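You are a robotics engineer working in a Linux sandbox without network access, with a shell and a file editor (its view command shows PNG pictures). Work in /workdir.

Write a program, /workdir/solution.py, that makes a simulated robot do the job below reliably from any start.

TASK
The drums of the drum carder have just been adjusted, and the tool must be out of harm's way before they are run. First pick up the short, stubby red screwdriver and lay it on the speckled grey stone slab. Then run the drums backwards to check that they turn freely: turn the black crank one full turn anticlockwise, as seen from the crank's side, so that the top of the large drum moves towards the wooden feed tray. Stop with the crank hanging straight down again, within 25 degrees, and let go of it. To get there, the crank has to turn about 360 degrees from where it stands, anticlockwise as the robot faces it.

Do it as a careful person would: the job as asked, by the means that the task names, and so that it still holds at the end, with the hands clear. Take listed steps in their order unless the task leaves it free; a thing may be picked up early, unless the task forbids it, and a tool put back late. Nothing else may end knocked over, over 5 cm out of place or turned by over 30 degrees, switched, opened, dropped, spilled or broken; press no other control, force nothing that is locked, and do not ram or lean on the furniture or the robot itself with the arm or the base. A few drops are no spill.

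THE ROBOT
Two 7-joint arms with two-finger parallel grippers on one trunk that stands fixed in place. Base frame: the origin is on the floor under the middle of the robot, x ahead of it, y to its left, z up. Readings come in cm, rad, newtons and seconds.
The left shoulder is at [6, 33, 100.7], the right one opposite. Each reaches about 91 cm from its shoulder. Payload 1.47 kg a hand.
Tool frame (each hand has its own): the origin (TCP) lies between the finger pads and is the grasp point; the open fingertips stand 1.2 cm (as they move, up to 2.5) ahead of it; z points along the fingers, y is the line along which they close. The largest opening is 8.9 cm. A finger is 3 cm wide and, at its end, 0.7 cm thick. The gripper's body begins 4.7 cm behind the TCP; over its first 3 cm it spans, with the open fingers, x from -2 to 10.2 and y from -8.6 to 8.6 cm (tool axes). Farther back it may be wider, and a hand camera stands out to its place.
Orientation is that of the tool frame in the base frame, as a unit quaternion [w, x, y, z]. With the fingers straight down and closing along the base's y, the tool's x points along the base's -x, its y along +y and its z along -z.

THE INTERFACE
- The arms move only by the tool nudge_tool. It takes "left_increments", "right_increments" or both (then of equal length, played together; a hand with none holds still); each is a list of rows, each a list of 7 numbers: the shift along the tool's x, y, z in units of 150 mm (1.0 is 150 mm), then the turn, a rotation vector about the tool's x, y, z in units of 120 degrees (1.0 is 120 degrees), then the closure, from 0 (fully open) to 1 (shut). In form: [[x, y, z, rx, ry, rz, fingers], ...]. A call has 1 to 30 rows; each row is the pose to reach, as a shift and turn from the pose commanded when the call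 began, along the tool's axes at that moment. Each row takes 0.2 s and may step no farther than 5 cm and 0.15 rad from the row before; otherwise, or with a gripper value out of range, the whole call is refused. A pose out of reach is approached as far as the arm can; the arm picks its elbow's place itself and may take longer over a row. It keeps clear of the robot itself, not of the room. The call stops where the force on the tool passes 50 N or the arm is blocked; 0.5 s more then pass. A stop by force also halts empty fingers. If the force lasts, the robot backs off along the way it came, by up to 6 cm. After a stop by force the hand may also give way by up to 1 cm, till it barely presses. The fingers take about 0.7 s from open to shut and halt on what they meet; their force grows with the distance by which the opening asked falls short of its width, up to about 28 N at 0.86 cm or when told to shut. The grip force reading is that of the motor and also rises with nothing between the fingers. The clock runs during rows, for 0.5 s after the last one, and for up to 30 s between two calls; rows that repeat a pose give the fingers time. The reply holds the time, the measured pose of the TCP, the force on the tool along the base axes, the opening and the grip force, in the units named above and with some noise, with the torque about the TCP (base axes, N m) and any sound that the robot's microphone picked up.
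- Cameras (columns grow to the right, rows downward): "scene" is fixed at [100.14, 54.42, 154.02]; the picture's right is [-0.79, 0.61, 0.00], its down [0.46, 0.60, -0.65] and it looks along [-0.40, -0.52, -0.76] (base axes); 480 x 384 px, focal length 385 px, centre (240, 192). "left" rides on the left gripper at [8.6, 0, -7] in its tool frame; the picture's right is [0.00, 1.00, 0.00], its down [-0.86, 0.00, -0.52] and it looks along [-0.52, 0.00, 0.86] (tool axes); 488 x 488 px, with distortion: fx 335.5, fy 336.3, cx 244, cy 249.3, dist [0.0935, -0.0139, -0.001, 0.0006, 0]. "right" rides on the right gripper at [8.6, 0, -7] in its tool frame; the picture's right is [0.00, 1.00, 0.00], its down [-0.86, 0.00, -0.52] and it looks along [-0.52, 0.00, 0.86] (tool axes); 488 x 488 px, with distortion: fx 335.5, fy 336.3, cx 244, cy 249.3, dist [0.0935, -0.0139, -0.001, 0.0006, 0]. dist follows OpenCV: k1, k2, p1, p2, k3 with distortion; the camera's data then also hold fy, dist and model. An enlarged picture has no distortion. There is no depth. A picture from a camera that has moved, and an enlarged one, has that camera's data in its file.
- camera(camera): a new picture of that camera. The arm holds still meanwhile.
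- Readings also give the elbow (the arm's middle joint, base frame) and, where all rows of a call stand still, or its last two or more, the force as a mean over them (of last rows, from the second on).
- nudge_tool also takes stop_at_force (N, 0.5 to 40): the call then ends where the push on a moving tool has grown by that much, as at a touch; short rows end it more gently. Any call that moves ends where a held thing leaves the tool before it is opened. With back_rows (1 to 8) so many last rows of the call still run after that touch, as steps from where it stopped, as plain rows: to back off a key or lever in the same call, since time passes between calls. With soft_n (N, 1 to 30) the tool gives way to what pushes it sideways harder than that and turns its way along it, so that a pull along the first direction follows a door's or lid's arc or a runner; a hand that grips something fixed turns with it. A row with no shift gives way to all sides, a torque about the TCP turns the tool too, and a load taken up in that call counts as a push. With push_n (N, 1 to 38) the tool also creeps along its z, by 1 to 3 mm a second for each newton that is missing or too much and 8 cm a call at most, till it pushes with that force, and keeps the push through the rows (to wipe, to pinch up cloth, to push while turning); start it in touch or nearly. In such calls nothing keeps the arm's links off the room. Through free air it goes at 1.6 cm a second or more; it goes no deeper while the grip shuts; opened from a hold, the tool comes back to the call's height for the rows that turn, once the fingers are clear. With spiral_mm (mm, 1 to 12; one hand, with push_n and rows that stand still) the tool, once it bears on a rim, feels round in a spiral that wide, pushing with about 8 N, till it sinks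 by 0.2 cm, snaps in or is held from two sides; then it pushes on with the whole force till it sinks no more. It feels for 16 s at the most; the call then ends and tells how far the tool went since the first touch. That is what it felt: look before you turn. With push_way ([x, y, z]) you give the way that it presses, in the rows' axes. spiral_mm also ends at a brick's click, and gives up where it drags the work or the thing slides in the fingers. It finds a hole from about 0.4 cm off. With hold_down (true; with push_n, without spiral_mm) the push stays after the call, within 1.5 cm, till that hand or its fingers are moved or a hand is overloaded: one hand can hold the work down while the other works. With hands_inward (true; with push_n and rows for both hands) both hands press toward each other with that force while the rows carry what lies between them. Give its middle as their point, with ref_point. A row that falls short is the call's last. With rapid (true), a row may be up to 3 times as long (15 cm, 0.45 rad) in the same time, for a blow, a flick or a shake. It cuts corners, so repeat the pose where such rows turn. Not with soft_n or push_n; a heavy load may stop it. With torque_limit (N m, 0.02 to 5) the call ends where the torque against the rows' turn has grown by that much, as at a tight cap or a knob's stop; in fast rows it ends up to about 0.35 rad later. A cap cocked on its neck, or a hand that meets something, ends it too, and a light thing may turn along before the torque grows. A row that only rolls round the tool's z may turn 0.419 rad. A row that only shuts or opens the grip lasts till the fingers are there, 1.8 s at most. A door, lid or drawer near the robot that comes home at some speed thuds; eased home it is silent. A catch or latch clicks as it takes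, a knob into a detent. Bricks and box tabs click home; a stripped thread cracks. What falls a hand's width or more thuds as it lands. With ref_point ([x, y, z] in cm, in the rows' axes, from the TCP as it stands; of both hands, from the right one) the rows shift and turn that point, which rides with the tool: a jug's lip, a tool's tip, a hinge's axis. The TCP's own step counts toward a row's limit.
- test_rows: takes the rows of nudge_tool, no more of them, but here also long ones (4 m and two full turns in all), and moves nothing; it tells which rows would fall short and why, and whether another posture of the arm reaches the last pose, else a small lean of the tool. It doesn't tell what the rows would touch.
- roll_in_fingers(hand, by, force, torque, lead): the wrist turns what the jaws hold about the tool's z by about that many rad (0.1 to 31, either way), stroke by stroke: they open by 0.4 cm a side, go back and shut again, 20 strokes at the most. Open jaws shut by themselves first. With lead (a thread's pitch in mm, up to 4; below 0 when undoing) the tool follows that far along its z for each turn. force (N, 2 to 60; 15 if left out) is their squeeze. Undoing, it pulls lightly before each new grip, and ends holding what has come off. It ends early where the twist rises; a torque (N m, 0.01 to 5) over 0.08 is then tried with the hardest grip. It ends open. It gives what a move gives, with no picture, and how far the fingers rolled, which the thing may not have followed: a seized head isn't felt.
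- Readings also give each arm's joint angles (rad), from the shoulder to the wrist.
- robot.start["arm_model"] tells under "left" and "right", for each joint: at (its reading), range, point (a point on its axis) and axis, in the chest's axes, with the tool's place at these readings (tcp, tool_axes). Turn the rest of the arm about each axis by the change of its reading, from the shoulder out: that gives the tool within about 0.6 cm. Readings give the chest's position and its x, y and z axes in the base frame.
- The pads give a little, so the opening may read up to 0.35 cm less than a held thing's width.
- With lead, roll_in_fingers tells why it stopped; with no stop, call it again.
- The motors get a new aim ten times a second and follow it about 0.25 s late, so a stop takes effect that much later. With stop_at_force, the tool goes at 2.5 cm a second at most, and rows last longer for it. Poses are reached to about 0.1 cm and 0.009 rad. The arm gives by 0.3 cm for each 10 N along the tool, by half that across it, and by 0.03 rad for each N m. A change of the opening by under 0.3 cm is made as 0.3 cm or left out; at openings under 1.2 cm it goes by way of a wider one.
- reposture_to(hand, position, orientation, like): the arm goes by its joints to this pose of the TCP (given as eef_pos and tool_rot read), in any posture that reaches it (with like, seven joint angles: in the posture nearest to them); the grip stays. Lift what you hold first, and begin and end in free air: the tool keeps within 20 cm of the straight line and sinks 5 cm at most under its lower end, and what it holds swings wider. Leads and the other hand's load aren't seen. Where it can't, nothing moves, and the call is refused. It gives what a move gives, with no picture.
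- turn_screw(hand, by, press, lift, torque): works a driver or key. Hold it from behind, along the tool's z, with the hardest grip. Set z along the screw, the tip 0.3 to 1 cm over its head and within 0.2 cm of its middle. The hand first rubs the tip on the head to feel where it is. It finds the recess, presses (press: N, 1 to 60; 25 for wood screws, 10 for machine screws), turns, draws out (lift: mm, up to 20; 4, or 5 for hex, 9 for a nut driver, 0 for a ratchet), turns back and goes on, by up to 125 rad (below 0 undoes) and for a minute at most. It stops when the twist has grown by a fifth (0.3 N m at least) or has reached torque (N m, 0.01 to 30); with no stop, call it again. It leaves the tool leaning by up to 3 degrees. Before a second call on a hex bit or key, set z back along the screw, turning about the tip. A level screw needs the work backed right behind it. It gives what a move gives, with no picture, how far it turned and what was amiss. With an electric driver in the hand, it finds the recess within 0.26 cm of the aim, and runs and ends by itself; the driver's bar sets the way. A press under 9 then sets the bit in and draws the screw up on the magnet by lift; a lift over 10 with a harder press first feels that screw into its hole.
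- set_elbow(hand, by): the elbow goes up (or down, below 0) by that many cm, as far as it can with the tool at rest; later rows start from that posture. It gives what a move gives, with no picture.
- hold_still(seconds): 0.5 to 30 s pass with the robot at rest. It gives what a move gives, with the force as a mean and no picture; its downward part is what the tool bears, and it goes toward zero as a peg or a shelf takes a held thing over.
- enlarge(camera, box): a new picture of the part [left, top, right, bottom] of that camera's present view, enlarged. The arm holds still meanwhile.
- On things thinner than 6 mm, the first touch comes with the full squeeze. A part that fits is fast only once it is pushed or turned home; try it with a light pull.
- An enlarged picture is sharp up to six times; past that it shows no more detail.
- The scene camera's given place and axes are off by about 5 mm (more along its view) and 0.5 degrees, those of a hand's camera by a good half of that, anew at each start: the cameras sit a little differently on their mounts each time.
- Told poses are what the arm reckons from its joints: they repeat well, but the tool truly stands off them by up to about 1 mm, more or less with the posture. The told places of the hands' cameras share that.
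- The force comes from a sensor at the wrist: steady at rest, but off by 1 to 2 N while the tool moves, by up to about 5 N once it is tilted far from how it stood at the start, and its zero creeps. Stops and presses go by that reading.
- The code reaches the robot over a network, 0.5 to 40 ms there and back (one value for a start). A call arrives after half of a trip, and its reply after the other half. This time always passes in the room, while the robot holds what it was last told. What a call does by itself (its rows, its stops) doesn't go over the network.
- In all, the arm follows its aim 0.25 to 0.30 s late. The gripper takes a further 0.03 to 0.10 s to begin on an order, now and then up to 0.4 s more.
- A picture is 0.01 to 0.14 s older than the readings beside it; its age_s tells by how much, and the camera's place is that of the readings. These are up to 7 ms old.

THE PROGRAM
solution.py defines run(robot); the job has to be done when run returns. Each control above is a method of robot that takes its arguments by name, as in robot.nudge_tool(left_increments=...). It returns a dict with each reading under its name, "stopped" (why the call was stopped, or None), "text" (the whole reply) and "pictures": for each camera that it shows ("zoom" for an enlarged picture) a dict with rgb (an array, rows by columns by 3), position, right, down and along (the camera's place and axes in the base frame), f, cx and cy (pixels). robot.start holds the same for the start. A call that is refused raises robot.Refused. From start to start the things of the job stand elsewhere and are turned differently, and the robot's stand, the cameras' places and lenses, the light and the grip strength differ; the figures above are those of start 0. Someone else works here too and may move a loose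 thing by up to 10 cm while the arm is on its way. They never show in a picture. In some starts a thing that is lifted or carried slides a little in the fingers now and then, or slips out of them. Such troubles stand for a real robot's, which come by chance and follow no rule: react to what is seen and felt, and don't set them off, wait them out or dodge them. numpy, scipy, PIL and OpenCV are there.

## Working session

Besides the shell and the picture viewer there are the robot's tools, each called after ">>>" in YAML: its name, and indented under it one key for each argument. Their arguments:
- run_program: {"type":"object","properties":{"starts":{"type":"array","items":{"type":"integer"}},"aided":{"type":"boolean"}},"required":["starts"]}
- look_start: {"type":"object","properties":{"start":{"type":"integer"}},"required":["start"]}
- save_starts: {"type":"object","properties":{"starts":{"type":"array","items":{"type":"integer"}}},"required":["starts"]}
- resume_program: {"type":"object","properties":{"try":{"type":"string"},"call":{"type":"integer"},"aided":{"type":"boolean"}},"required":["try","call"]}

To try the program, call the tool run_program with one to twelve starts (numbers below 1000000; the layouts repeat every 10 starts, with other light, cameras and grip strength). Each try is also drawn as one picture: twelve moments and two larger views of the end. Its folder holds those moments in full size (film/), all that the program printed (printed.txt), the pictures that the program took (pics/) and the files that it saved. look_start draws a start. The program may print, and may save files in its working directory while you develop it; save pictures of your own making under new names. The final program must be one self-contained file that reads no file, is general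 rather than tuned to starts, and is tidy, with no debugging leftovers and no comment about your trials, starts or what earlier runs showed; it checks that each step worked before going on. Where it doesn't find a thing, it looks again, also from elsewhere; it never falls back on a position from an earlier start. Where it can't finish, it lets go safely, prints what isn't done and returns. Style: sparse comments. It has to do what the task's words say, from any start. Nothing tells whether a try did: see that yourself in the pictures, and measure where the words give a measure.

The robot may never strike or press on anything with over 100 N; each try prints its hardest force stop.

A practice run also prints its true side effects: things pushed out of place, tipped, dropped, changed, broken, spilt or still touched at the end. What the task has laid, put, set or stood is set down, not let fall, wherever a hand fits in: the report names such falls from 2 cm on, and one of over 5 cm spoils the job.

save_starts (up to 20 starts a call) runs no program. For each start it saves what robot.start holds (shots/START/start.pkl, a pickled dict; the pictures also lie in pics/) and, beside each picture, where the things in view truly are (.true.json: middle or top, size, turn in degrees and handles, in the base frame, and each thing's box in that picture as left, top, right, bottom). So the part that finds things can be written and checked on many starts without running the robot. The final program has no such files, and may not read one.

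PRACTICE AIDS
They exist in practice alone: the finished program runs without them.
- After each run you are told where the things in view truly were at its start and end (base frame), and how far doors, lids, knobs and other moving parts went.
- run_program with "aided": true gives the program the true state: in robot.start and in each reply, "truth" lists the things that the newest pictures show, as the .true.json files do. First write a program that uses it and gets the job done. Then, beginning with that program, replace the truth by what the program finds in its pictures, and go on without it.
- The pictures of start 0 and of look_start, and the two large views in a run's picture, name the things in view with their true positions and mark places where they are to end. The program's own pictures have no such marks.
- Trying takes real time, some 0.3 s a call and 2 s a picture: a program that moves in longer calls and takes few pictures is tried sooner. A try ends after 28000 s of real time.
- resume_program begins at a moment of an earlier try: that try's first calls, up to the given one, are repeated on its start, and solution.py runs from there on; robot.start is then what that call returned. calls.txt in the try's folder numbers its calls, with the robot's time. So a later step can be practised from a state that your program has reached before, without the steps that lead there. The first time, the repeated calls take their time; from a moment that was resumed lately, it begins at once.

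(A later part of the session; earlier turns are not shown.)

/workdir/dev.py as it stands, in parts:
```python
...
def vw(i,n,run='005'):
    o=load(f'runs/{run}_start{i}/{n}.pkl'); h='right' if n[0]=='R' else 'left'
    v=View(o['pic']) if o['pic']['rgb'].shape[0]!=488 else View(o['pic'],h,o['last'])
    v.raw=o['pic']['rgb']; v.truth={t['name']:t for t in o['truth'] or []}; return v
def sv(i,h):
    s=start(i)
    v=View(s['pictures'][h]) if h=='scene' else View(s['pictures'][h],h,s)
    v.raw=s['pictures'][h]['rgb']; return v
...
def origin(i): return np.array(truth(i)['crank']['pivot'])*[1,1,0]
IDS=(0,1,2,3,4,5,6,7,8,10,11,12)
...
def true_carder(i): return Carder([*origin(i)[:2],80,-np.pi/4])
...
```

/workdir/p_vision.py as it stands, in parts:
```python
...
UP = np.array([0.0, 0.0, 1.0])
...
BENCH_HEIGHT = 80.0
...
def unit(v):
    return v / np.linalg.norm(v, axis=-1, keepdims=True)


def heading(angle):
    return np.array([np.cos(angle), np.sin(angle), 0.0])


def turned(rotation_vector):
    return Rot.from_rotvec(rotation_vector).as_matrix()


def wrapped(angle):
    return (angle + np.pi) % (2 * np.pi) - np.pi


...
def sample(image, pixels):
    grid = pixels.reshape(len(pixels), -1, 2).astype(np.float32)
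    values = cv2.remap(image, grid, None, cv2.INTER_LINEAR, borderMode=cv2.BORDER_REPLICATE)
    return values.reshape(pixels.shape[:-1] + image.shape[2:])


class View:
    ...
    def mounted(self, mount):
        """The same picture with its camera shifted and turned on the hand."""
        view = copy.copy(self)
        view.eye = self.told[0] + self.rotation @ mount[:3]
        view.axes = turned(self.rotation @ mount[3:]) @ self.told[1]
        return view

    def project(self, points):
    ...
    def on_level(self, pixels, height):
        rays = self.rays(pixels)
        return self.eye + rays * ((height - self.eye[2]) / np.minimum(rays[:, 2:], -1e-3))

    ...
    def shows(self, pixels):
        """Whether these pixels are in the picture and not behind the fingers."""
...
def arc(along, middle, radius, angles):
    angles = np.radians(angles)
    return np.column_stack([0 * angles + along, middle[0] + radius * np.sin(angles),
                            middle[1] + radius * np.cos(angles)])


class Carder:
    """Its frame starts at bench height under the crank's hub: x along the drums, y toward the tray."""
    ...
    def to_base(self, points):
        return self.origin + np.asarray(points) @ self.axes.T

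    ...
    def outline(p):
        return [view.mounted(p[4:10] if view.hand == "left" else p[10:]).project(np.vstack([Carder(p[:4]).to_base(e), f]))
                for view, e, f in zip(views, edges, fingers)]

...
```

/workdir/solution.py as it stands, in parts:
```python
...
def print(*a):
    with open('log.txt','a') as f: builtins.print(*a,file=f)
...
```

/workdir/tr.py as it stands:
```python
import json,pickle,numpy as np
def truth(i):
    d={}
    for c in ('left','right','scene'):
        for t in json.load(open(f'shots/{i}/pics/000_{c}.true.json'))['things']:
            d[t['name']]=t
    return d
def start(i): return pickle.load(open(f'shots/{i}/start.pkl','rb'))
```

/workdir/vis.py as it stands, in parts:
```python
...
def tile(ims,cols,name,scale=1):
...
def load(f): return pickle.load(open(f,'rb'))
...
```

```bash
cd /workdir && cat > p_driver.py <<'E'
from p_vision import *
# ---


class Screwdriver:
    """Its axis points from the tip to the end of the handle."""

    REST = 1.33
    TIP, COLLAR, END = -4.9, -1.25, 4.7
    HANDLE = np.array([(COLLAR, 0.4), (-0.8, 1.35), (-0.5, 1.35), (0.15, 0.92), (0.65, 0.92), (1.7, 1.38),
                       (4.05, 1.38), (END, 0.95)]).T

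    def __init__(self, centre, yaw, pitch=0.0):
        self.centre, self.yaw, self.pitch = np.array(centre, float), yaw, pitch
        self.axes = turned(yaw * UP) @ turned([0, -pitch, 0])
        self.axis = self.axes[:, 0]

    def at(self, along):
        return self.centre + np.multiply.outer(along, self.axis)

    def handle_distance(self, points):
        along = (points - self.centre) @ self.axis
        off = np.linalg.norm(points - self.at(along), axis=-1) - np.interp(along, *self.HANDLE)
        return np.maximum(off, np.maximum(self.COLLAR - along, along - self.END))

    def gap_to(self, other):
        ends = np.array([self.TIP, self.END])
        return np.linalg.norm(self.at(ends) - other.at(ends), axis=1).max()


def redness(view):
    red, green, blue = np.moveaxis(view.log, -1, 0)
    return red - 1.5 * green + 0.5 * blue


def red_patches(view):
    """Outlines and masks of the red patches in a picture."""
    mask = cv2.morphologyEx((redness(view) > 0.36).astype(np.uint8), cv2.MORPH_OPEN, np.ones((3, 3), np.uint8))
    contours = cv2.findContours(mask, cv2.RETR_EXTERNAL, cv2.CHAIN_APPROX_NONE)[0]
    return [contour[:, 0].astype(float) for contour in contours if cv2.contourArea(contour) > 40]


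def fit_handle(view, outline, support):
    """The screwdriver whose handle has this outline, and the share of the outline that fits."""
    rim = view.on_level(outline, support(view.on_level(outline, BENCH_HEIGHT + 3).mean(0)) + Screwdriver.REST)
    _, sides, angle = cv2.minAreaRect(rim[:, :2].astype(np.float32))
    if not (3 < max(sides) < 10 and 1.3 < min(sides) < 7):
        return None, 0.0
    outward = unit(np.roll(outline, 2, 0) - np.roll(outline, -2, 0) + 1e-9)[:, ::-1] * [1, -1]
    outward *= np.sign(((outline - outline.mean(0)) * outward).sum())
    free = view.shows(outline + 2 * outward)
    rays = view.rays((outline + 0.5 * outward)[free][::max(1, len(outline) // 90)])
    if len(rays) < 12:
        return None, 0.0
    middle = rim.mean(0)
    grain = max(0.06, 0.6 * np.linalg.norm(middle - view.eye) / view.focal[0])

    def misses(driver):
        depths = (rays @ (driver.at(1.7) - view.eye))[:, None] + np.linspace(-3.6, 3.6, 49)
        return driver.handle_distance(view.eye + depths[..., None] * rays[:, None]).min(1) / grain

    def fitted(build, guess, extra=lambda p: []):
        fit = least_squares(lambda p: np.r_[misses(build(p)), extra(p)], guess, loss="cauchy", max_nfev=25,
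                            diff_step=None, x_scale="jac", ftol=1e-3)
        return fit.cost / len(rays), build(fit.x)

    def resting(p):
        return Screwdriver([p[0], p[1], middle[2]], p[2])

    yaws = np.radians(angle + np.arange(0, 360, 90))
    cost, driver = min((fitted(resting, [*(middle - 1.9 * heading(yaw))[:2], yaw]) for yaw in yaws), key=lambda f: f[0])
    return driver, cost, float(np.mean(np.abs(misses(driver)) < 2)),np.mean(free)
E
cat > t15.py <<'E'
from dev import *
from p_driver import *
import pickle,time
MM=pickle.load(open('v/M.pkl','rb'))
def sup(i,t):
    return lambda p: t['centre'][2]-1.3
def derr(d,t):
    u=heading(np.radians(t['yaw']-180)); e=d.centre-t['centre']; return np.array([e@u,e@np.cross(UP,u),e[2],np.degrees(wrapped(2*(d.yaw-np.radians(t['yaw'])))/2),d.axis@A>0])
for n in ('first','pre0','near','at','after','end','start'):
  R=[]
  for i in (IDS if n!='start' else range(60)):
    v=vw(i,n) if n!='start' else sv(i,'scene'); t=(v.truth if n!='start' else truth(i)).get('stubby screwdriver')
    if not t: continue
    if v.hand: v=v.mounted(MM[i][v.hand])
    got=0
    for o in red_patches(v):
        t0=time.time(); r=fit_handle(v,o,sup(i,t))
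        if r[0] is None: continue
        e=derr(r[0],t); m=np.zeros(v.log.shape[:2],np.uint8); cv2.fillPoly(m,[o.astype(np.int32)],1); red=np.median(redness(v)[m>0])
        if np.abs(e[:2]).max()<5: R.append(np.r_[e,r[1:],red,time.time()-t0]); got=1
        else: print('  other',n,i,e[:2],np.array(r[1:]),red)
    if not got: print('  miss',n,i)
  R=np.array(R); print(n,len(R),R.mean(0),R.std(0),R.min(0),R.max(0),sep='\n   ')
E
time python t15.py
```

```text
first
   12
   [ 0.38  0.01  0.03 -1.53  1.    0.64  0.68  1.    0.59  0.07]
   [0.17 0.07 0.   0.91 0.   0.12 0.09 0.   0.02 0.01]
   [-0.16 -0.13  0.03 -3.34  1.    0.48  0.45  1.    0.55  0.05]
   [ 0.54  0.12  0.03 -0.21  1.    0.95  0.76  1.    0.63  0.09]
  other pre0 0 [20.08  3.54] [1.27 0.38 0.54] 0.7446578
  other pre0 10 [19.94  3.23] [1.45 0.27 0.56] 0.7756424
pre0
   12
   [ 0.14  0.02  0.03 -0.35  1.    0.4   0.82  1.    0.6   0.05]
   [0.15 0.05 0.   0.46 0.   0.07 0.03 0.   0.03 0.01]
   [-0.09 -0.08  0.03 -1.46  1.    0.26  0.74  1.    0.55  0.04]
   [0.36 0.08 0.03 0.21 1.   0.5  0.86 1.   0.63 0.06]
near
   12
   [ 0.1   0.01  0.03 -0.29  1.    0.38  0.83  0.98  0.61  0.04]
   [0.15 0.07 0.   0.52 0.   0.1  0.07 0.03 0.03 0.01]
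   [-0.09 -0.11  0.03 -1.96  1.    0.26  0.67  0.93  0.54  0.03]
   [0.41 0.1  0.03 0.07 1.   0.61 0.89 1.   0.65 0.06]
at
   12
   [ 0.11 -0.02  0.03 -0.19  1.    0.37  0.83  0.95  0.61  0.05]
   [0.13 0.05 0.   0.54 0.   0.11 0.06 0.03 0.03 0.01]
   [-0.04 -0.1   0.03 -1.75  1.    0.25  0.66  0.9   0.56  0.04]
   [0.43 0.07 0.03 0.46 1.   0.65 0.9  1.   0.65 0.06]
  miss after 0
  miss after 3
after
   10
   [ 0.18 -0.    0.03 -0.39  1.    0.33  0.84  1.    0.58  0.06]
   [0.11 0.04 0.   0.3  0.   0.08 0.04 0.   0.02 0.01]
   [-0.   -0.07  0.03 -1.08  1.    0.21  0.75  1.    0.53  0.05]
   [0.34 0.05 0.03 0.12 1.   0.47 0.9  1.   0.6  0.07]
end
   12
   [ 0.02  0.08  0.03 -0.15  1.    0.41  0.82  1.    0.54  0.04]
   [0.62 0.64 0.   1.31 0.   0.08 0.04 0.   0.03 0.01]
   [-1.33 -0.94  0.03 -2.02  1.    0.29  0.72  1.    0.49  0.03]
   [1.17 1.24 0.03 2.14 1.   0.55 0.87 1.   0.58 0.05]
  other start 9 [56.26  0.42] [0.07 1.   0.52] 0.73613095
  other start 31 [6.16 1.05] [0.5  0.81 1.  ] 0.5136188
  miss start 31
  miss start 42
  other start 44 [5.15 0.03] [0.53 0.69 1.  ] 0.48536384
  other start 44 [59.11 -1.54] [0.09 1.   0.64] 0.7771177
  miss start 44
  miss start 45
  other start 54 [58.13 -2.69] [0.41 0.76 0.75] 0.90957224
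start
   56
   [ 0.51  0.08  0.03 -0.55  0.86  0.52  0.75  1.    0.51  0.04]
   [1.69 0.72 0.   6.46 0.35 0.11 0.09 0.   0.04 0.01]
   [ -1.57  -1.39   0.03 -15.82   0.     0.23   0.55   1.     0.43   0.02]
   [ 4.9   2.3   0.03 29.22  1.    0.81  0.89  1.    0.59  0.05]
real	0m6.458s
user	0m6.601s
sys	0m0.072s
```

```bash
cd /workdir && cat > t16.py <<'E'
from dev import *
from p_driver import *
import pickle
MM=pickle.load(open('v/M.pkl','rb'))
ims=[]
for i,n in ((31,'s'),(42,'s'),(44,'s'),(45,'s'),(3,'first'),(10,'pre0'),(0,'after'),(3,'after')):
    v=sv(i,'scene') if n=='s' else vw(i,n).mounted(MM[i]['left']); t=(truth(i) if n=='s' else v.truth)['stubby screwdriver']
    c=v.project(np.array(t['centre'])); r=30 if n=='s' else 130
    f=lambda im: cv2.resize(cv2.getRectSubPix(im,(2*r,2*r),(float(c[0]),float(c[1]))),(360,360),interpolation=cv2.INTER_CUBIC)
    red=np.clip((redness(v)+0.2)*250,0,255).astype(np.uint8); red=np.dstack([red]*3)
    for o in red_patches(v): red[o[:,1].astype(int),o[:,0].astype(int)]=(255,0,0)
    ims+=[f(v.raw),f(red)]
tile(ims,4,'v/a.png')
E
python t16.py
```

```text
(no output)
```

View /workdir/v/a.png

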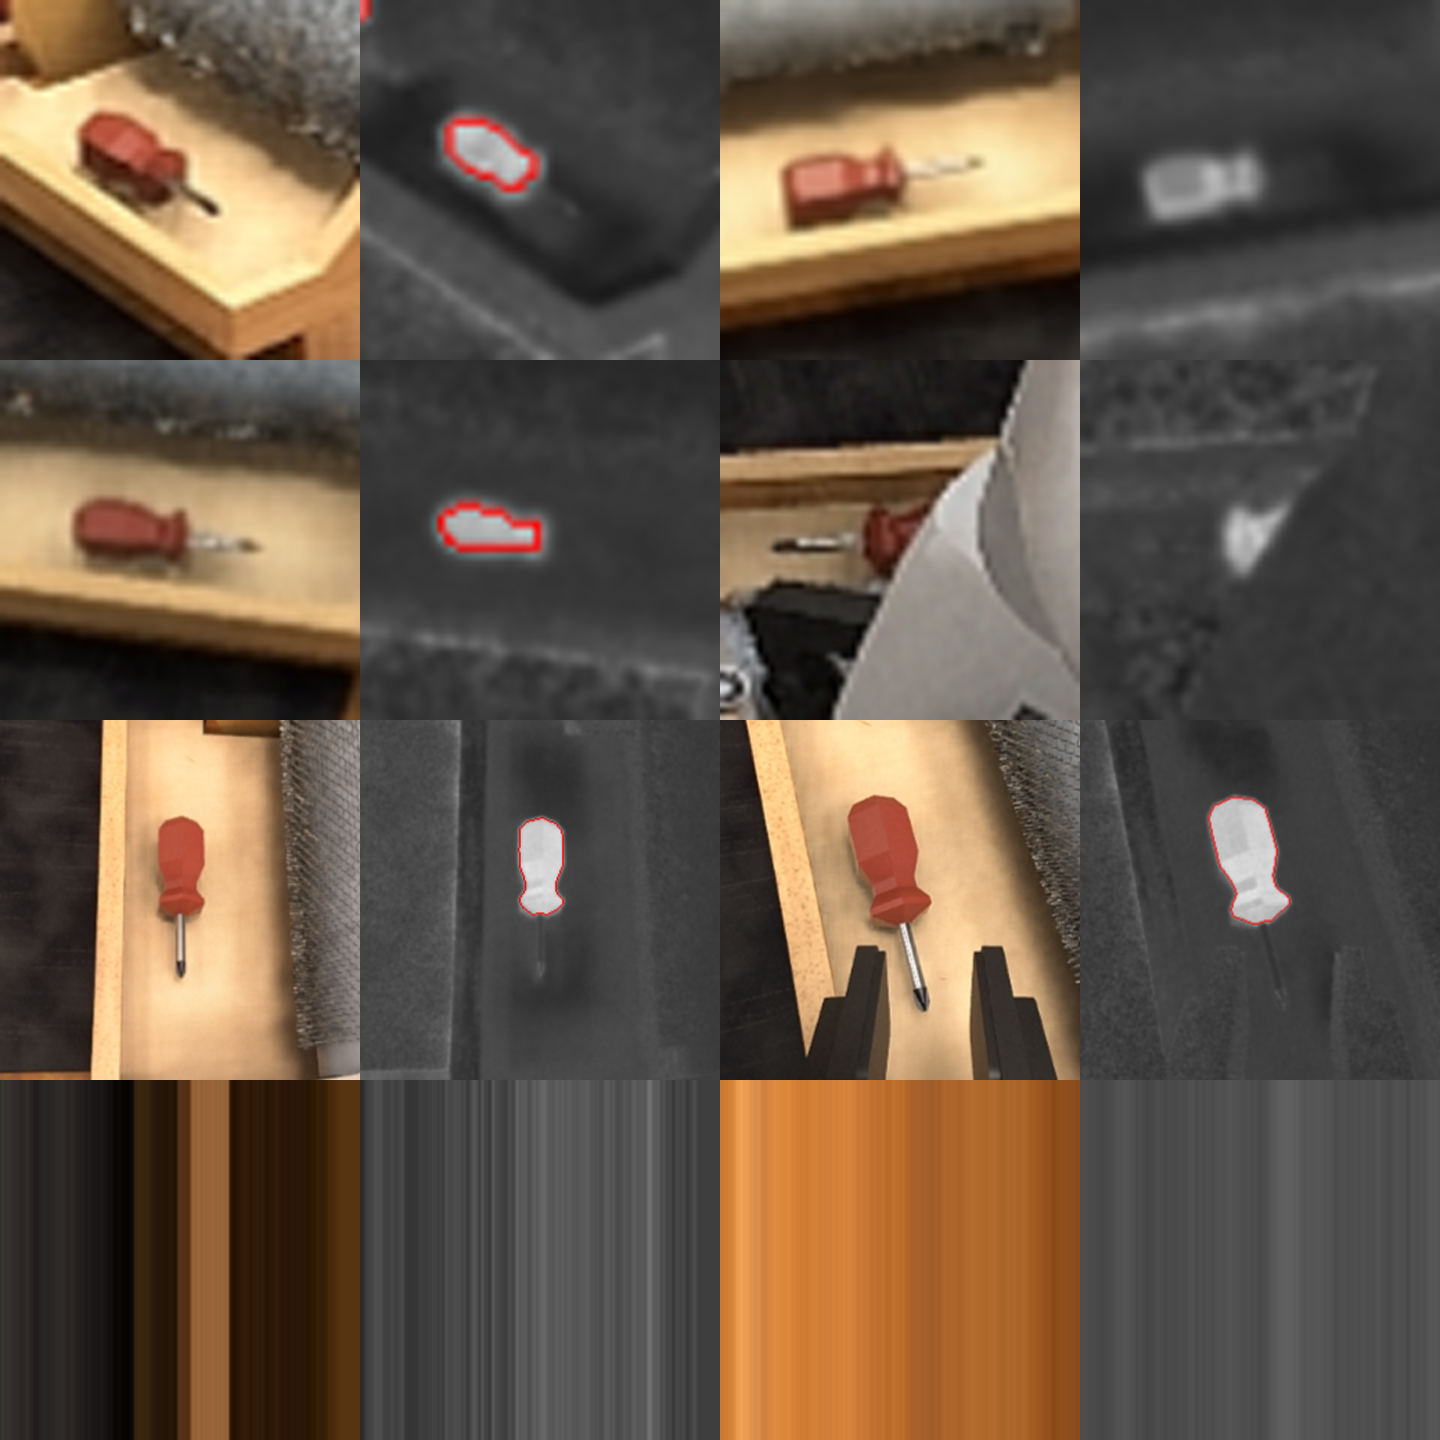

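```bash
cd /workdir && python - <<'E'
s=open('p_driver.py').read()
a=s.index('def redness')
s=s[:a]+'''def red_outlines(view):
    red, green, blue = np.moveaxis(view.log, -1, 0)
    mask = (red - 1.5 * green + 0.5 * blue > 0.3).astype(np.uint8)
    contours = cv2.findContours(cv2.morphologyEx(mask, cv2.MORPH_OPEN, np.ones((3, 3), np.uint8)),
                                cv2.RETR_EXTERNAL, cv2.CHAIN_APPROX_NONE)[0]
    return [contour[:, 0].astype(float) for contour in contours if cv2.contourArea(contour) > 30]


def outline_rays(view, outline):
    """Rays through the part of an outline that nothing cuts off, set on the edge to a fraction of a pixel."""
    outward = unit(np.roll(outline, 3, 0) - np.roll(outline, -3, 0) + 1e-9)[:, ::-1] * [1, -1]
    outward *= np.sign(((outline - outline.mean(0)) * outward).sum())
    colours = np.exp(sample(view.log, outline[:, None] + np.linspace(-2, 3.5, 12)[:, None] * outward[:, None]))
    change = colours[:, :1] - colours[:, -1:]
    share = np.clip(((colours - colours[:, -1:]) * change).sum(-1) / ((change ** 2).sum(-1) + 1), 0, 1)
    edge = outline + (share.sum(1, keepdims=True) / 2 - 2.25) * outward
    free = view.shows(edge + 2 * outward)
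    return view.rays(edge[free][::max(1, len(outline) // 90)]) if free.mean() > 0.55 else None


def fit_handle(view, outline, support):
    """The screwdriver whose handle has this outline, and how badly it fits; support(place) is a height."""
    level = support(view.on_level(outline, BENCH_HEIGHT + 4).mean(0)) + Screwdriver.REST
    rim = view.on_level(outline, level)
    _, sides, angle = cv2.minAreaRect(rim[:, :2].astype(np.float32))
    rays = outline_rays(view, outline) if 3 < max(sides) < 14 and 1.5 < min(sides) < 8 else None
    if rays is None:
        return None, np.inf
    grain = max(0.08, 0.7 * np.linalg.norm(rim[0] - view.eye) / view.focal[0])

    def fitted(build, guess):
        def misses(change):
            driver = build(guess + change)
            depths = (rays @ (driver.at(1.7) - view.eye))[:, None] + np.linspace(-3.6, 3.6, 49)
            return driver.handle_distance(view.eye + depths[..., None] * rays[:, None]).min(1) / grain

        fit = least_squares(misses, 0 * guess, loss="cauchy", max_nfev=30, ftol=1e-3)
        return build(guess + fit.x), fit.cost / len(rays)

    def lying(p):
        return Screwdriver([p[0], p[1], level], p[2])

    def anyhow(p):
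        return Screwdriver(p[:3], *p[3:])

    guesses = [np.r_[rim.mean(0) - 1.9 * heading(yaw), yaw, 0] for yaw in np.radians(angle + np.arange(0, 360, 90))]
    flat, cost = min((fitted(lying, guess[[0, 1, 3]]) for guess in guesses), key=lambda fit: fit[1])
    if cost < 0.2:
        return flat, cost
    loose, loose_cost = min((fitted(anyhow, guess) for guess in guesses), key=lambda fit: fit[1])
    return (loose, loose_cost) if loose_cost < 0.6 * cost else (flat, cost)
'''
open('p_driver.py','w').write(s)
E
cat > t15.py <<'E'
from dev import *
from p_driver import *
import pickle,time
MM=pickle.load(open('v/M.pkl','rb'))
def derr(d,t):
    u=heading(np.radians(t['yaw']-180)); e=d.centre-t['centre']; return np.array([e@u,e@np.cross(UP,u),e[2],np.degrees(wrapped(2*(d.yaw-np.radians(t['yaw'])))/2),np.degrees(d.pitch),d.axis@A>0])
for n in ('first','pre0','near','at','lift','after','end','start'):
  R=[]
  for i in (IDS if n!='start' else range(60)):
    v=vw(i,n) if n!='start' else sv(i,'scene'); t=(v.truth if n!='start' else truth(i)).get('stubby screwdriver')
    if not t: continue
    if v.hand: v=v.mounted(MM[i][v.hand])
    got=0
    for o in red_outlines(v):
        t0=time.time(); d,c=fit_handle(v,o,lambda p:t['centre'][2]-1.3 if n!='lift' else 84.6)
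        if d is None: continue
        e=derr(d,t)
        if np.abs(e[:2]).max()<5: R.append(np.r_[e,c,time.time()-t0]); got=1
        else: print('  other',n,i,e[:3],round(c,2))
    if not got: print('  miss',n,i)
  R=np.array(R); print(n,len(R),R.mean(0),R.std(0),R.min(0),R.max(0),sep='\n   ')
E
time python t15.py
```

```text
first
   12
   [ 0.37 -0.04 -0.06 -0.54 -3.27  1.    0.2   0.25]
   [0.08 0.05 0.12 0.4  3.28 0.   0.05 0.03]
   [ 0.26 -0.15 -0.31 -1.09 -7.03  1.    0.13  0.2 ]
   [0.47 0.08 0.03 0.11 0.   1.   0.25 0.3 ]
  other pre0 10 [13.02  2.9   5.86] 0.39
pre0
   12
   [ 0.17  0.01 -0.01 -0.19 -0.38  1.    0.15  0.09]
   [0.07 0.05 0.12 0.26 1.24 0.   0.04 0.07]
   [ 0.04 -0.09 -0.4  -0.85 -4.5   1.    0.1   0.03]
   [0.31 0.09 0.03 0.11 0.   1.   0.24 0.22]
near
   12
   [ 0.11  0.01  0.03 -0.19  0.    1.    0.25  0.13]
   [0.11 0.07 0.   0.51 0.   0.   0.1  0.05]
   [-0.05 -0.12  0.03 -1.82  0.    1.    0.11  0.05]
   [0.26 0.09 0.03 0.15 0.   1.   0.54 0.17]
  other at 0 [-7.89  0.92 14.11] 0.2
  miss at 0
at
   11
   [ 0.32  0.01  1.53  4.84 13.43  1.    0.18  0.12]
   [ 0.45  1.01  3.19 28.73 28.52  0.    0.1   0.04]
   [ -0.    -2.24   0.03 -37.88   0.     1.     0.     0.04]
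   [ 1.45  2.5   8.63 88.87 77.03  1.    0.35  0.17]
lift
   12
   [ 0.24 -0.08 -0.57  2.01 17.61  1.    0.16  0.17]
   [ 0.3   0.1   0.56  3.83 15.84  0.    0.14  0.04]
   [-0.06 -0.29 -2.19 -1.5   0.    1.    0.06  0.04]
   [ 1.17  0.09  0.03 13.13 58.76  1.    0.5   0.21]
  miss after 0
  miss after 3
after
   10
   [ 0.21 -0.04 -0.1   0.58  4.48  1.    0.15  0.08]
   [ 0.11  0.07  0.4   1.98 13.43  0.    0.04  0.06]
   [ 0.05 -0.21 -1.32 -0.43  0.    1.    0.13  0.05]
   [ 0.48  0.03  0.03  6.48 44.77  1.    0.27  0.2 ]
  other end 4 [ 32.42 -23.66   0.03] 0.91
  other end 5 [90.5  12.82  0.03] 0.72
end
   12
   [0.09 0.26 0.31 5.52 5.13 1.   0.31 0.12]
   [ 0.68  0.66  0.94 20.42 17.    0.    0.08  0.04]
   [-1.08 -1.02  0.03 -2.75  0.    1.    0.18  0.04]
   [ 1.33  1.22  3.43 73.17 61.52  1.    0.48  0.21]
  other start 4 [0.83 5.97 6.13] 0.17
  miss start 4
  other start 5 [-6.8   9.11 12.15] 0.09
  other start 5 [27.88 16.37 26.76] 0.19
  miss start 5
  other start 9 [55.86  0.29  0.03] 0.12
  other start 20 [-2.85  7.06  9.24] 0.09
  miss start 20
  other start 29 [-3.07 18.91 20.52] 0.06
  miss start 29
  other start 31 [-8.82  7.21  6.62] 0.1
  miss start 31
  other start 34 [-3.79  9.94 10.88] 0.1
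  miss start 34
  other start 35 [0.73 5.08 6.98] 0.17
  miss start 35
  other start 38 [-5.09  3.59  6.46] 0.13
  miss start 38
  other start 44 [59.32 -1.47  0.03] 0.1
  other start 45 [ -0.4  -40.52  33.75] 0.28
  other start 48 [-0.13  7.72 10.01] 0.17
  miss start 48
  other start 49 [-3.09  9.16 10.63] 0.08
  miss start 49
  other start 51 [-7.5  13.41 11.91] 0.1
  miss start 51
  other start 54 [-7.29  9.42  9.05] 0.2
  other start 54 [44.8   3.43  5.91] 0.14
  miss start 54
  other start 57 [-15.49  20.63  19.8 ] 0.11
  miss start 57
  other start 58 [-30.37 -36.58   0.03] 0.5
  other start 58 [-37.84 -27.63   0.03] 0.48
  other start 59 [-7.64  9.97 11.06] 0.15
  miss start 59
start
   46
   [-0.01  0.75  1.15  6.87  7.26  1.    0.28  0.11]
   [ 1.02  1.63  2.24 19.59 16.98  0.    0.12  0.04]
   [ -3.15  -1.16   0.03 -27.75 -25.19   1.     0.1    0.02]
   [ 1.76  4.93  7.35 82.89 55.08  1.    0.76  0.18]
real	0m19.347s
user	0m19.420s
sys	0m0.107s
```

```bash
cd /workdir && python - <<'E'
s=open('p_driver.py').read()
s=s.replace('''        along = (points - self.centre) @ self.axis
        off = np.linalg.norm(points - self.at(along), axis=-1) - np.interp(along, *self.HANDLE)
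''','''        along, side, up = np.moveaxis((points - self.centre) @ self.axes, -1, 0)
        off = np.maximum(abs(side), 0.5 * abs(side) + 0.866 * abs(up)) - np.interp(along, *self.HANDLE)
''')
s=s.replace('''    grain = max(0.08, 0.7 * np.linalg.norm(rim[0] - view.eye) / view.focal[0])
''','')
s=s.replace('''            return driver.handle_distance(view.eye + depths[..., None] * rays[:, None]).min(1) / grain
''','''            gaps = driver.handle_distance(view.eye + depths[..., None] * rays[:, None]).min(1)
            return gaps / depths[:, 24] * view.focal[0] / slack
''')
s=s.replace('''    def fitted(build, guess):''','''    slack = max(1.0, np.ptp(outline, axis=0).max() / 80)

    def fitted(build, guess):''')
s=s.replace("    if cost < 0.2:","    if cost < 0.2 or view.hand is None:")
open('p_driver.py','w').write(s)
E
sed -i "s/('first','pre0','near','at','lift','after','end','start')/('first','pre0','near','at','lift','after')/" t15.py; python t15.py
cat > t17.py <<'E'
from dev import *
from p_driver import *
import pickle
MM=pickle.load(open('v/M.pkl','rb'))
D=[]
for n in ('first','pre0','near','after'):
  for i in (1,2,4,5,6,7,8,10,11,12):
    v=vw(i,n).mounted(MM[i]['left']); t=v.truth['stubby screwdriver']; c=v.project(np.array(t['centre']))
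    o=min(red_outlines(v),key=lambda o:np.linalg.norm(o.mean(0)-c)); yaw=np.radians(t['yaw']); yaw+=np.pi*(heading(yaw)@A<0)
    D.append((v,outline_rays(v,o),Screwdriver(np.array(t['centre'])+[0,0,0.03],yaw)))
def res(p):
    Screwdriver.COLLAR,Screwdriver.END=p[0],p[7]; Screwdriver.HANDLE=np.array([p[:8],[p[8],p[9],p[9],p[10],p[10],p[11],p[11],p[12]]]); out=[]
    for v,rays,d in D:
        depths=(rays@(d.at(1.7)-v.eye))[:,None]+np.linspace(-3.6,3.6,49); out.append(d.handle_distance(v.eye+depths[...,None]*rays[:,None]).min(1))
    return np.concatenate(out)
p0=np.r_[Screwdriver.HANDLE[0],0.4,1.35,0.92,1.38,0.95]
r=least_squares(lambda p:np.r_[res(p),0.3*(p-p0)],p0,loss='soft_l1',f_scale=0.1); print(r.x,res(p0).std(),res(r.x).std())
E
python t17.py
```

```text
first
   12
   [ 0.87 -0.15 -1.32  0.02 -0.18  1.    0.12  0.14]
   [0.12 0.08 0.23 0.13 0.94 0.   0.01 0.02]
   [ 0.69 -0.33 -1.71 -0.26 -1.48  1.    0.1   0.1 ]
   [ 1.13 -0.01 -0.91  0.2   1.85  1.    0.14  0.19]
  other pre0 10 [14.6   3.18  4.33] 0.39
pre0
   12
   [ 0.21 -0.02 -0.61 -0.08 -0.82  1.    0.08  0.09]
   [0.17 0.08 0.25 0.14 1.61 0.   0.06 0.02]
   [-0.   -0.17 -0.96 -0.42 -4.22  1.    0.03  0.02]
   [0.59 0.09 0.03 0.1  1.32 1.   0.19 0.11]
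near
   12
   [ 0.14 -0.   -0.46 -0.03  0.48  1.    0.15  0.1 ]
   [0.1  0.07 0.2  0.18 3.34 0.   0.14 0.02]
   [-0.01 -0.13 -0.79 -0.45 -4.67  1.    0.06  0.07]
   [0.34 0.09 0.03 0.22 8.41 1.   0.59 0.13]
at
   12
   [ 0.14 -0.03 -0.33  0.12 -0.81  1.    0.14  0.09]
   [0.1  0.05 0.2  0.43 2.27 0.   0.14 0.02]
   [ 0.02 -0.15 -0.71 -0.83 -4.72  1.    0.05  0.03]
   [0.37 0.05 0.03 0.8  2.72 1.   0.6  0.11]
lift
   12
   [ 0.52 -0.07 -0.79  0.3  11.2   0.92  0.22  0.1 ]
   [ 1.11  0.09  0.63  2.59 13.42  0.28  0.24  0.03]
   [-0.03 -0.25 -2.46 -6.85 -0.95  0.    0.02  0.03]
   [ 4.17  0.06  0.03  5.51 40.99  1.    0.86  0.13]
  miss after 0
  miss after 3
after
   10
   [ 0.22 -0.04 -0.44  0.01 -0.77  1.    0.1   0.08]
   [0.14 0.05 0.33 0.22 1.07 0.   0.06 0.04]
   [ 0.07 -0.13 -0.93 -0.31 -2.45  1.    0.03  0.03]
   [0.6  0.03 0.03 0.33 1.19 1.   0.2  0.14]
[-0.91 -0.4  -0.31  0.33  0.82  1.91  3.95  4.66  0.77  1.29  0.92  1.33  1.  ] 0.1488168416844831 0.08417215527519507
```

```bash
cd /workdir && python - <<'E'
s=open('p_driver.py').read()
a=s.index('    TIP, COLLAR'); b=s.index('    def __init__')
s=s[:a]+'''    TIP, COLLAR, END = -4.85, -0.95, 4.66
    HANDLE = np.array([(COLLAR, 0.75), (-0.42, 1.29), (-0.3, 1.29), (0.33, 0.92), (0.82, 0.92), (1.9, 1.33),
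                       (3.95, 1.33), (END, 1.0)]).T

'''+s[b:]
open('p_driver.py','w').write(s)
E
python t15.py
```

```text
first
   12
   [ 0.15 -0.03 -0.09  0.11 -0.08  1.    0.14  0.06]
   [0.11 0.06 0.26 0.17 0.22 0.   0.02 0.03]
   [ 0.02 -0.15 -0.69 -0.27 -0.79  1.    0.11  0.04]
   [0.39 0.09 0.03 0.37 0.   1.   0.16 0.12]
  other pre0 10 [12.22  3.17  6.53] 0.16
pre0
   12
   [-0.02  0.02  0.03 -0.08  0.    1.    0.11  0.04]
   [0.07 0.04 0.   0.14 0.   0.   0.06 0.03]
   [-0.13 -0.06  0.03 -0.3   0.    1.    0.05  0.02]
   [0.1  0.09 0.03 0.16 0.   1.   0.23 0.1 ]
near
   12
   [-0.01  0.01  0.03  0.13  0.    1.    0.16  0.03]
   [0.07 0.06 0.   0.2  0.   0.   0.07 0.01]
   [-0.08 -0.09  0.03 -0.21  0.    1.    0.12  0.02]
   [0.17 0.1  0.03 0.62 0.   1.   0.38 0.07]
at
   12
   [-0.01  0.01  0.03  0.23  0.    1.    0.15  0.04]
   [0.03 0.05 0.   0.4  0.   0.   0.08 0.03]
   [-0.05 -0.06  0.03 -0.53  0.    1.    0.09  0.02]
   [0.05 0.1  0.03 0.72 0.   1.   0.39 0.12]
lift
   12
   [ 0.66 -0.05 -0.92  1.82 23.46  0.92  0.32  0.11]
   [ 1.18  0.11  0.8   2.69 17.59  0.28  0.21  0.03]
   [-0.   -0.32 -2.53 -0.69  0.    0.    0.04  0.03]
   [ 4.39  0.09  0.07 10.42 53.75  1.    0.83  0.15]
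  miss after 0
  miss after 3
after
   10
   [-0.01 -0.    0.03  0.08  0.    1.    0.12  0.03]
   [0.07 0.04 0.   0.18 0.   0.   0.03 0.  ]
   [-0.11 -0.06  0.03 -0.19  0.    1.    0.06  0.03]
   [0.13 0.06 0.03 0.44 0.   1.   0.16 0.04]
```

```bash
cd /workdir && cat > t18.py <<'E'
from dev import *
from p_driver import *
H=[];O=[]
VV=[(i,sv(i,h),truth(i)) for i in range(60) for h in ('scene','right','left')]+[(i,v,v.truth) for i in IDS for v in [vw(i,n) for n in ('first','pre0','near','lift','over','after','R1','end')]]
for i,v,t in VV:
    t=t.get('stubby screwdriver')
    for o in red_outlines(v):
        m=np.zeros(v.log.shape[:2],np.uint8); cv2.fillPoly(m,[o.astype(np.int32)],1); c=v.log[m>0]
        f=[np.median(c[:,0]-c[:,1]),np.median(c[:,1]-c[:,2]),np.median(c[:,0]-1.5*c[:,1]+0.5*c[:,2]),np.median(c[:,0]),m.sum(),i]
        near=t and np.linalg.norm(v.project(np.array(t['centre']))-o.mean(0))<5*v.focal[0]/np.linalg.norm(v.eye-t['centre'])
        (H if near else O).append(f)
H,O=np.array(H),np.array(O); print(len(H),len(O))
for X in (H,O): print(np.percentile(X,[0,2,10,50,90,98,100],axis=0)[:,:5])
E
python t18.py
```

```text
218 202
[[    0.41     0.09     0.34     4.59    43.  ]
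 [    0.48     0.12     0.38     4.76    52.04]
 [    0.53     0.16     0.41     4.98   107.4 ]
 [    0.63     0.2      0.51     5.17   345.5 ]
 [    0.71     0.27     0.6      5.33  9173.  ]
 [    0.76     0.3      0.63     5.5  13346.08]
 [    0.78     0.36     0.64     5.58 14501.  ]]
[[   0.36   -0.02    0.31    3.23   44.  ]
 [   0.41    0.      0.32    3.3    47.02]
 [   0.56    0.03    0.39    4.16   75.3 ]
 [   0.9     0.09    0.82    5.08  902.  ]
 [   1.01    0.28    0.96    5.31 3933.5 ]
 [   1.06    0.56    1.03    5.46 5560.46]
 [   1.08    0.64    1.04    5.58 6049.  ]]
```

```bash
cd /workdir && python - <<'E'
s=open('p_driver.py').read()
a=s.index('def red_outlines'); b=s.index('def outline_rays')
s=s[:a]+'''def redness(colours):
    return colours @ np.array([1, -1.5, 0.5], np.float32)


def red_outlines(view):
    """Outlines of the patches that have the handle's brick red."""
    red = redness(view.log)
    mask = cv2.morphologyEx((red > 0.3).astype(np.uint8), cv2.MORPH_OPEN, np.ones((3, 3), np.uint8))
    outlines = []
    for contour in cv2.findContours(mask, cv2.RETR_EXTERNAL, cv2.CHAIN_APPROX_NONE)[0]:
        if cv2.contourArea(contour) > 30:
            patch = cv2.fillPoly(0 * mask, [contour], 1) > 0
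            if np.median(red[patch]) < 0.73 and np.median(view.log[patch, 0]) > 4.2:
                outlines.append(contour[:, 0].astype(float))
    return outlines


'''+s[b:]
a=s.index('    guesses = [np.r_')
s=s[:a]+'''    yaws = np.radians(angle + np.arange(0, 360, 90))
    flat, cost = min((fitted(lying, np.r_[(rim.mean(0) - 1.9 * heading(yaw))[:2], yaw]) for yaw in yaws), key=second)
    if cost < 0.3 or view.hand is None:
        return flat, cost
    across = view.eye + rays * np.linalg.norm(rim.mean(0) - view.eye)
    middle = view.eye + (across.mean(0) - view.eye) * 1.15 / np.linalg.svd(across - across.mean(0))[1][1] * len(rays) ** 0.5
    loose, loose_cost = min((fitted(anyhow, np.r_[middle - 1.9 * heading(yaw), yaw, pitch])
                             for yaw in yaws for pitch in (-0.3, 0.3)), key=second)
    return (loose, loose_cost) if loose_cost < 0.5 * cost else (flat, cost)
'''
s=s.replace("class Screwdriver:","second = lambda pair: pair[1]\n\n\nclass Screwdriver:")
s+='''

class StoneMap:
    """What one view shows of the slab, drawn from above."""

    CELL, CORNER, THICKNESS = 0.4, np.array([15.0, -50.0]), 1.6

    def __init__(self, view, carder):
        self.top = carder.origin[2] + self.THICKNESS
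        cells = np.stack(np.meshgrid(np.arange(240), np.arange(300)), -1)
        self.places = np.dstack([self.CORNER + self.CELL * cells, np.full(cells.shape[:2], self.top)])
        pixels = view.project(self.places)
        colours = sample(view.log, pixels)
        known = view.shows(pixels) & ((self.places - view.eye) @ view.axes[:, 2] > 3) & (redness(colours) < 0.25)
        known = cv2.erode(known.astype(np.uint8), disc(1)) > 0
        machine = np.zeros(view.log.shape[:2], np.uint8)
        drums = np.vstack([arc(x, middle, radius, np.arange(0, 360, 30)) for x in (3, 29)
                           for middle, radius in ((Carder.LARGE, 10.5), (Carder.SMALL, 5))])
        cv2.fillConvexPoly(machine, cv2.convexHull(view.project(carder.to_base(drums)).astype(np.int32)), 1)
        light = colours.mean(-1)
        grey = known & (sample(machine, pixels) == 0) & (abs(colours[..., 0] - colours[..., 2]) < 0.33)
        grey &= (abs(colours[..., 1] - light) < 0.1) & (light > np.median(view.log.mean(-1)) - 0.75)
        speckle = cv2.medianBlur(np.uint8(np.minimum(abs(light - cv2.medianBlur(light, 5)) * 1000, 255)), 9)
        self.speckle=speckle
        stone = cv2.morphologyEx((grey & (speckle > 12)).astype(np.uint8), cv2.MORPH_CLOSE, disc(2))
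        self.stone = cv2.morphologyEx(stone, cv2.MORPH_OPEN, disc(3))
        self.bare = cv2.morphologyEx((known & (self.stone == 0)).astype(np.uint8), cv2.MORPH_OPEN, disc(3)) > 0

    def middle(self):
        """The middle of the slab's top, or None."""
        contours = cv2.findContours(cv2.morphologyEx(self.stone, cv2.MORPH_CLOSE, disc(2)), cv2.RETR_EXTERNAL, cv2.CHAIN_APPROX_SIMPLE)[0]
        for contour in sorted(contours, key=cv2.contourArea, reverse=True):
            hull = cv2.convexHull(contour)
            moments = cv2.moments(hull)
            if 150 < moments["m00"] * self.CELL ** 2 < 560 and cv2.contourArea(contour) > 0.65 * moments["m00"]:
                cell = np.array([moments["m10"], moments["m01"]]) / moments["m00"]
                if cv2.pointPolygonTest(hull, tuple(cell), True) * self.CELL > 5:
                    return np.r_[self.CORNER + self.CELL * cell, self.top]
        return None
'''
s=s.replace("class StoneMap:","def disc(radius):\n    return cv2.getStructuringElement(cv2.MORPH_ELLIPSE, (2 * radius + 1,) * 2)\n\n\nclass StoneMap:")
open('p_driver.py','w').write(s)
E
sed -i "s/('first','pre0','near','at','lift','after')/('near','lift')/" t15.py; python t15.py
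cat > t19.py <<'E'
from dev import *
from p_driver import *
import time
ims=[]
def show(m): 
    im=np.dstack([m.bare*120,m.stone*200,np.minimum(m.speckle*3.,255)]).astype(np.uint8); return im
for n,I in (('scene',range(60)),('left',range(60)),('over',IDS),('low',IDS),('after',IDS),('end',IDS)):
    R=[];bad=[]
    for i in I:
        v=sv(i,n) if n in('scene','left') else vw(i,n); t=(truth(i) if n in('scene','left') else v.truth).get('granite slab')
        t0=time.time(); m=StoneMap(v,true_carder(i)); c=m.middle(); dt=time.time()-t0
        e=np.nan if c is None or t is None else np.linalg.norm(c[:2]-t['centre'][:2]); R.append(e)
        if not e<3.5:
            bad.append((i,round(e,1)))
            if len(ims)<24 and n!='left': ims+=[cv2.resize(v.raw,(300,300)),show(m)]
    print(n,np.nanmedian(R).round(2),bad,round(dt,2))
tile(ims,6,'v/a.png')
E
python t19.py
```

```text
near
   12
   [-0.01  0.01  0.03  0.13  0.    1.    0.16  0.03]
   [0.07 0.06 0.   0.2  0.   0.   0.07 0.03]
   [-0.08 -0.09  0.03 -0.21  0.    1.    0.12  0.02]
   [0.17 0.1  0.03 0.62 0.   1.   0.38 0.12]
lift
   12
   [ 0.01  0.01  0.16  0.   -1.69  1.    0.09  0.14]
   [0.08 0.06 0.27 0.52 5.14 0.   0.09 0.04]
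   [ -0.12  -0.09  -0.26  -0.91 -13.22   1.     0.03   0.03]
   [0.21 0.12 0.76 0.93 8.27 1.   0.38 0.18]
scene 1.04 [(56, nan)] 0.01
left 1.16 [(4, nan), (10, np.float64(3.7)), (14, np.float64(35.7)), (21, np.float64(6.1)), (24, np.float64(4.4)), (31, np.float64(5.8)), (43, nan), (44, np.float64(3.9)), (51, np.float64(6.7))] 0.02
over 1.34 [(3, nan), (4, nan), (10, nan)] 0.01
low 1.56 [(4, nan), (6, nan), (10, nan)] 0.02
after 0.77 [] 0.02
end 1.12 [] 0.01
```

View /workdir/v/a.png

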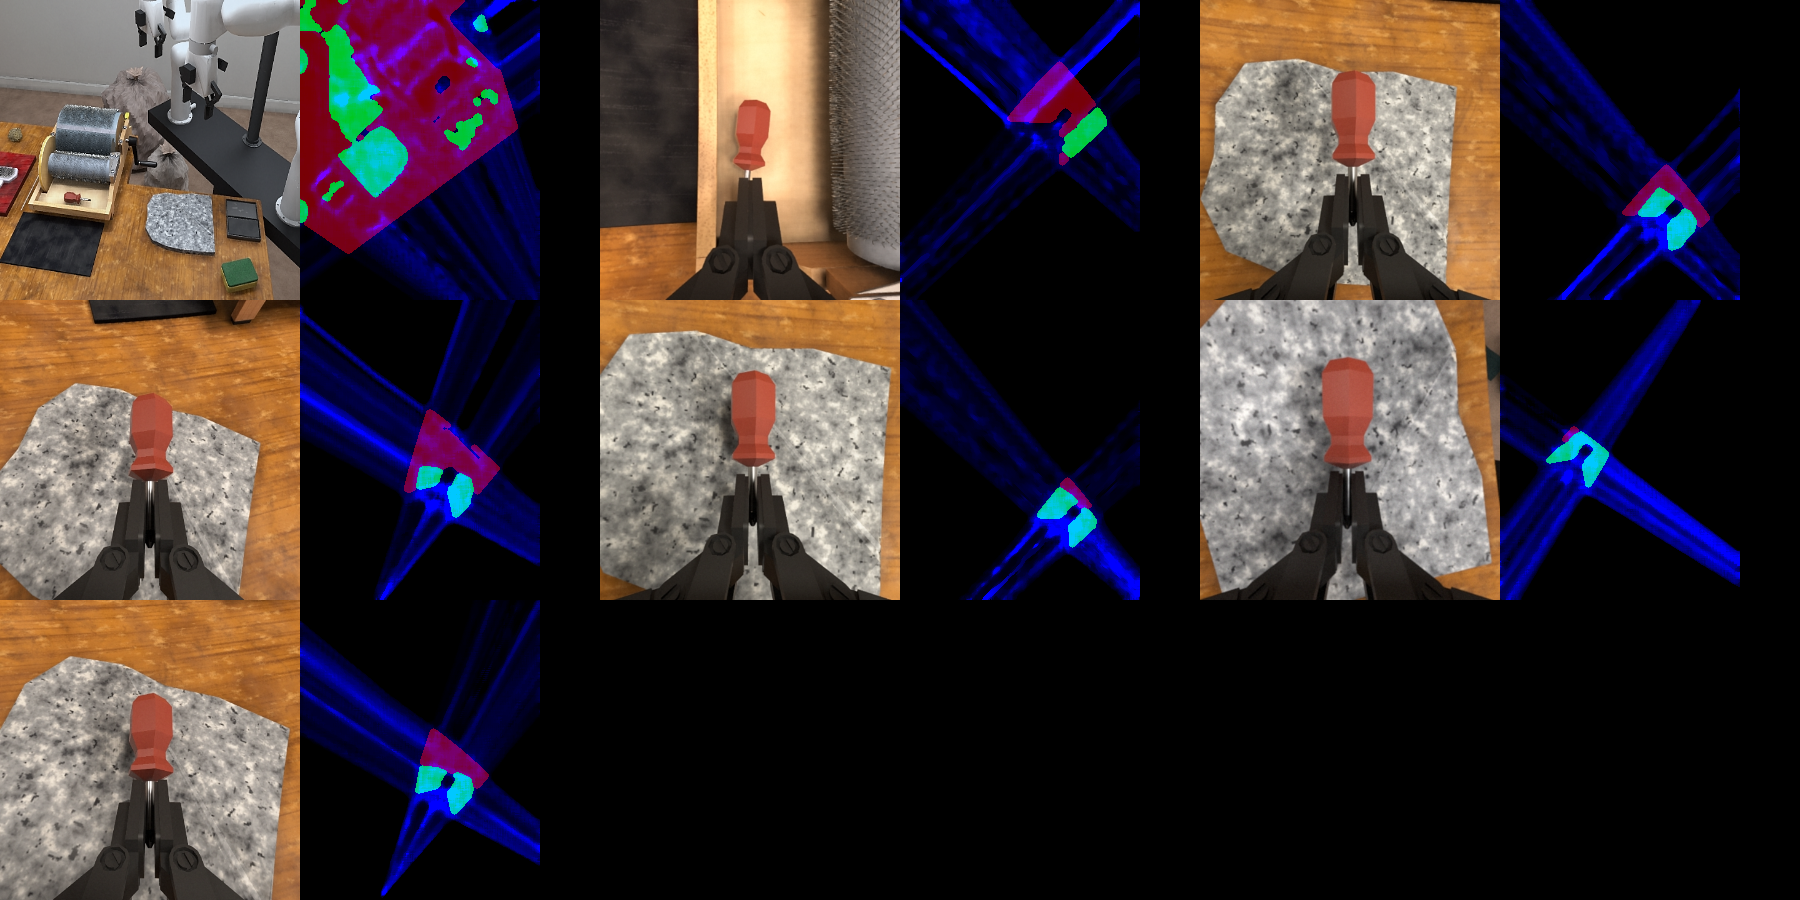

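```bash
cd /workdir && sed -i 's/        self.speckle=speckle/        self.speckle=speckle; self.dbg=(known,colours,grey)/' p_driver.py && cat > t20.py <<'E'
from dev import *
from p_driver import *
for n,I in (('scene',range(60)),('left',range(60)),('over',IDS),('low',IDS),('down',IDS),('after',IDS)):
    R=[];O=[]
    for i in I:
        v=sv(i,n) if n in('scene','left') else vw(i,n); t=(truth(i) if n in('scene','left') else v.truth).get('granite slab')
        if not t: continue
        m=StoneMap(v,true_carder(i)); k,c,g=m.dbg; d=np.linalg.norm(m.places[...,:2]-t['centre'][:2],axis=-1); s=k&(d<7.5)
        if s.sum()<100: continue
        L=c.mean(-1)
        R.append([np.percentile(m.speckle[s],5),np.median(m.speckle[s]),np.percentile(L[s],5),np.median(L[s]),np.median((c[...,0]-c[...,2])[s]),np.percentile((c[...,0]-c[...,2])[s],95),np.median((c[...,1]-L)[s])])
        o=(m.stone>0)&(d>15)
        if o.sum()>300: O.append([np.median(m.speckle[o]),np.percentile(m.speckle[o],90),np.median(L[o]),np.median((c[...,0]-c[...,2])[o])])
    print(n,np.min(R,0),np.median(R,0),np.max(R,0),sep='\n   ')
    if O: print('  other',len(O),np.min(O,0),np.median(O,0),np.max(O,0))
E
python t20.py
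```

```text
scene
   [25.   38.    4.55  4.77 -0.1  -0.07 -0.02]
   [40.   58.    4.88  5.12  0.04  0.05  0.  ]
   [50.   72.    5.12  5.34  0.2   0.22  0.03]
  other 60 [18.   24.    3.93  0.04] [23.   45.9   4.62  0.19] [30.   90.    4.9   0.28]
left
   [ 1.    8.    4.65  4.94 -0.07 -0.05 -0.01]
   [39.   56.    4.92  5.14  0.03  0.05  0.  ]
   [51.   70.    5.39  5.58  0.15  0.17  0.02]
  other 60 [18.   28.    3.86 -0.02] [22.   33.    4.13  0.05] [27.   46.    4.62  0.18]
over
   [36.   69.    4.55  4.93 -0.07 -0.04 -0.01]
   [43.   75.    4.76  5.1   0.02  0.05  0.  ]
   [50.   88.    4.87  5.2   0.15  0.18  0.01]
low
   [39.05 67.    4.55  4.96 -0.07 -0.04 -0.01]
   [44.95 73.    4.68  5.09  0.02  0.05 -0.  ]
   [54.   82.    4.86  5.17  0.15  0.18  0.01]
down
   [40.   66.    4.55  4.93 -0.07 -0.04 -0.01]
   [43.   73.5   4.64  5.08  0.02  0.05 -0.  ]
   [53.   82.    4.88  5.22  0.15  0.18  0.01]
after
   [39.   67.    4.51  4.89 -0.08 -0.05 -0.01]
   [46.   71.    4.8   5.15  0.02  0.04 -0.  ]
   [50.3  84.    4.94  5.22  0.15  0.17  0.01]
```

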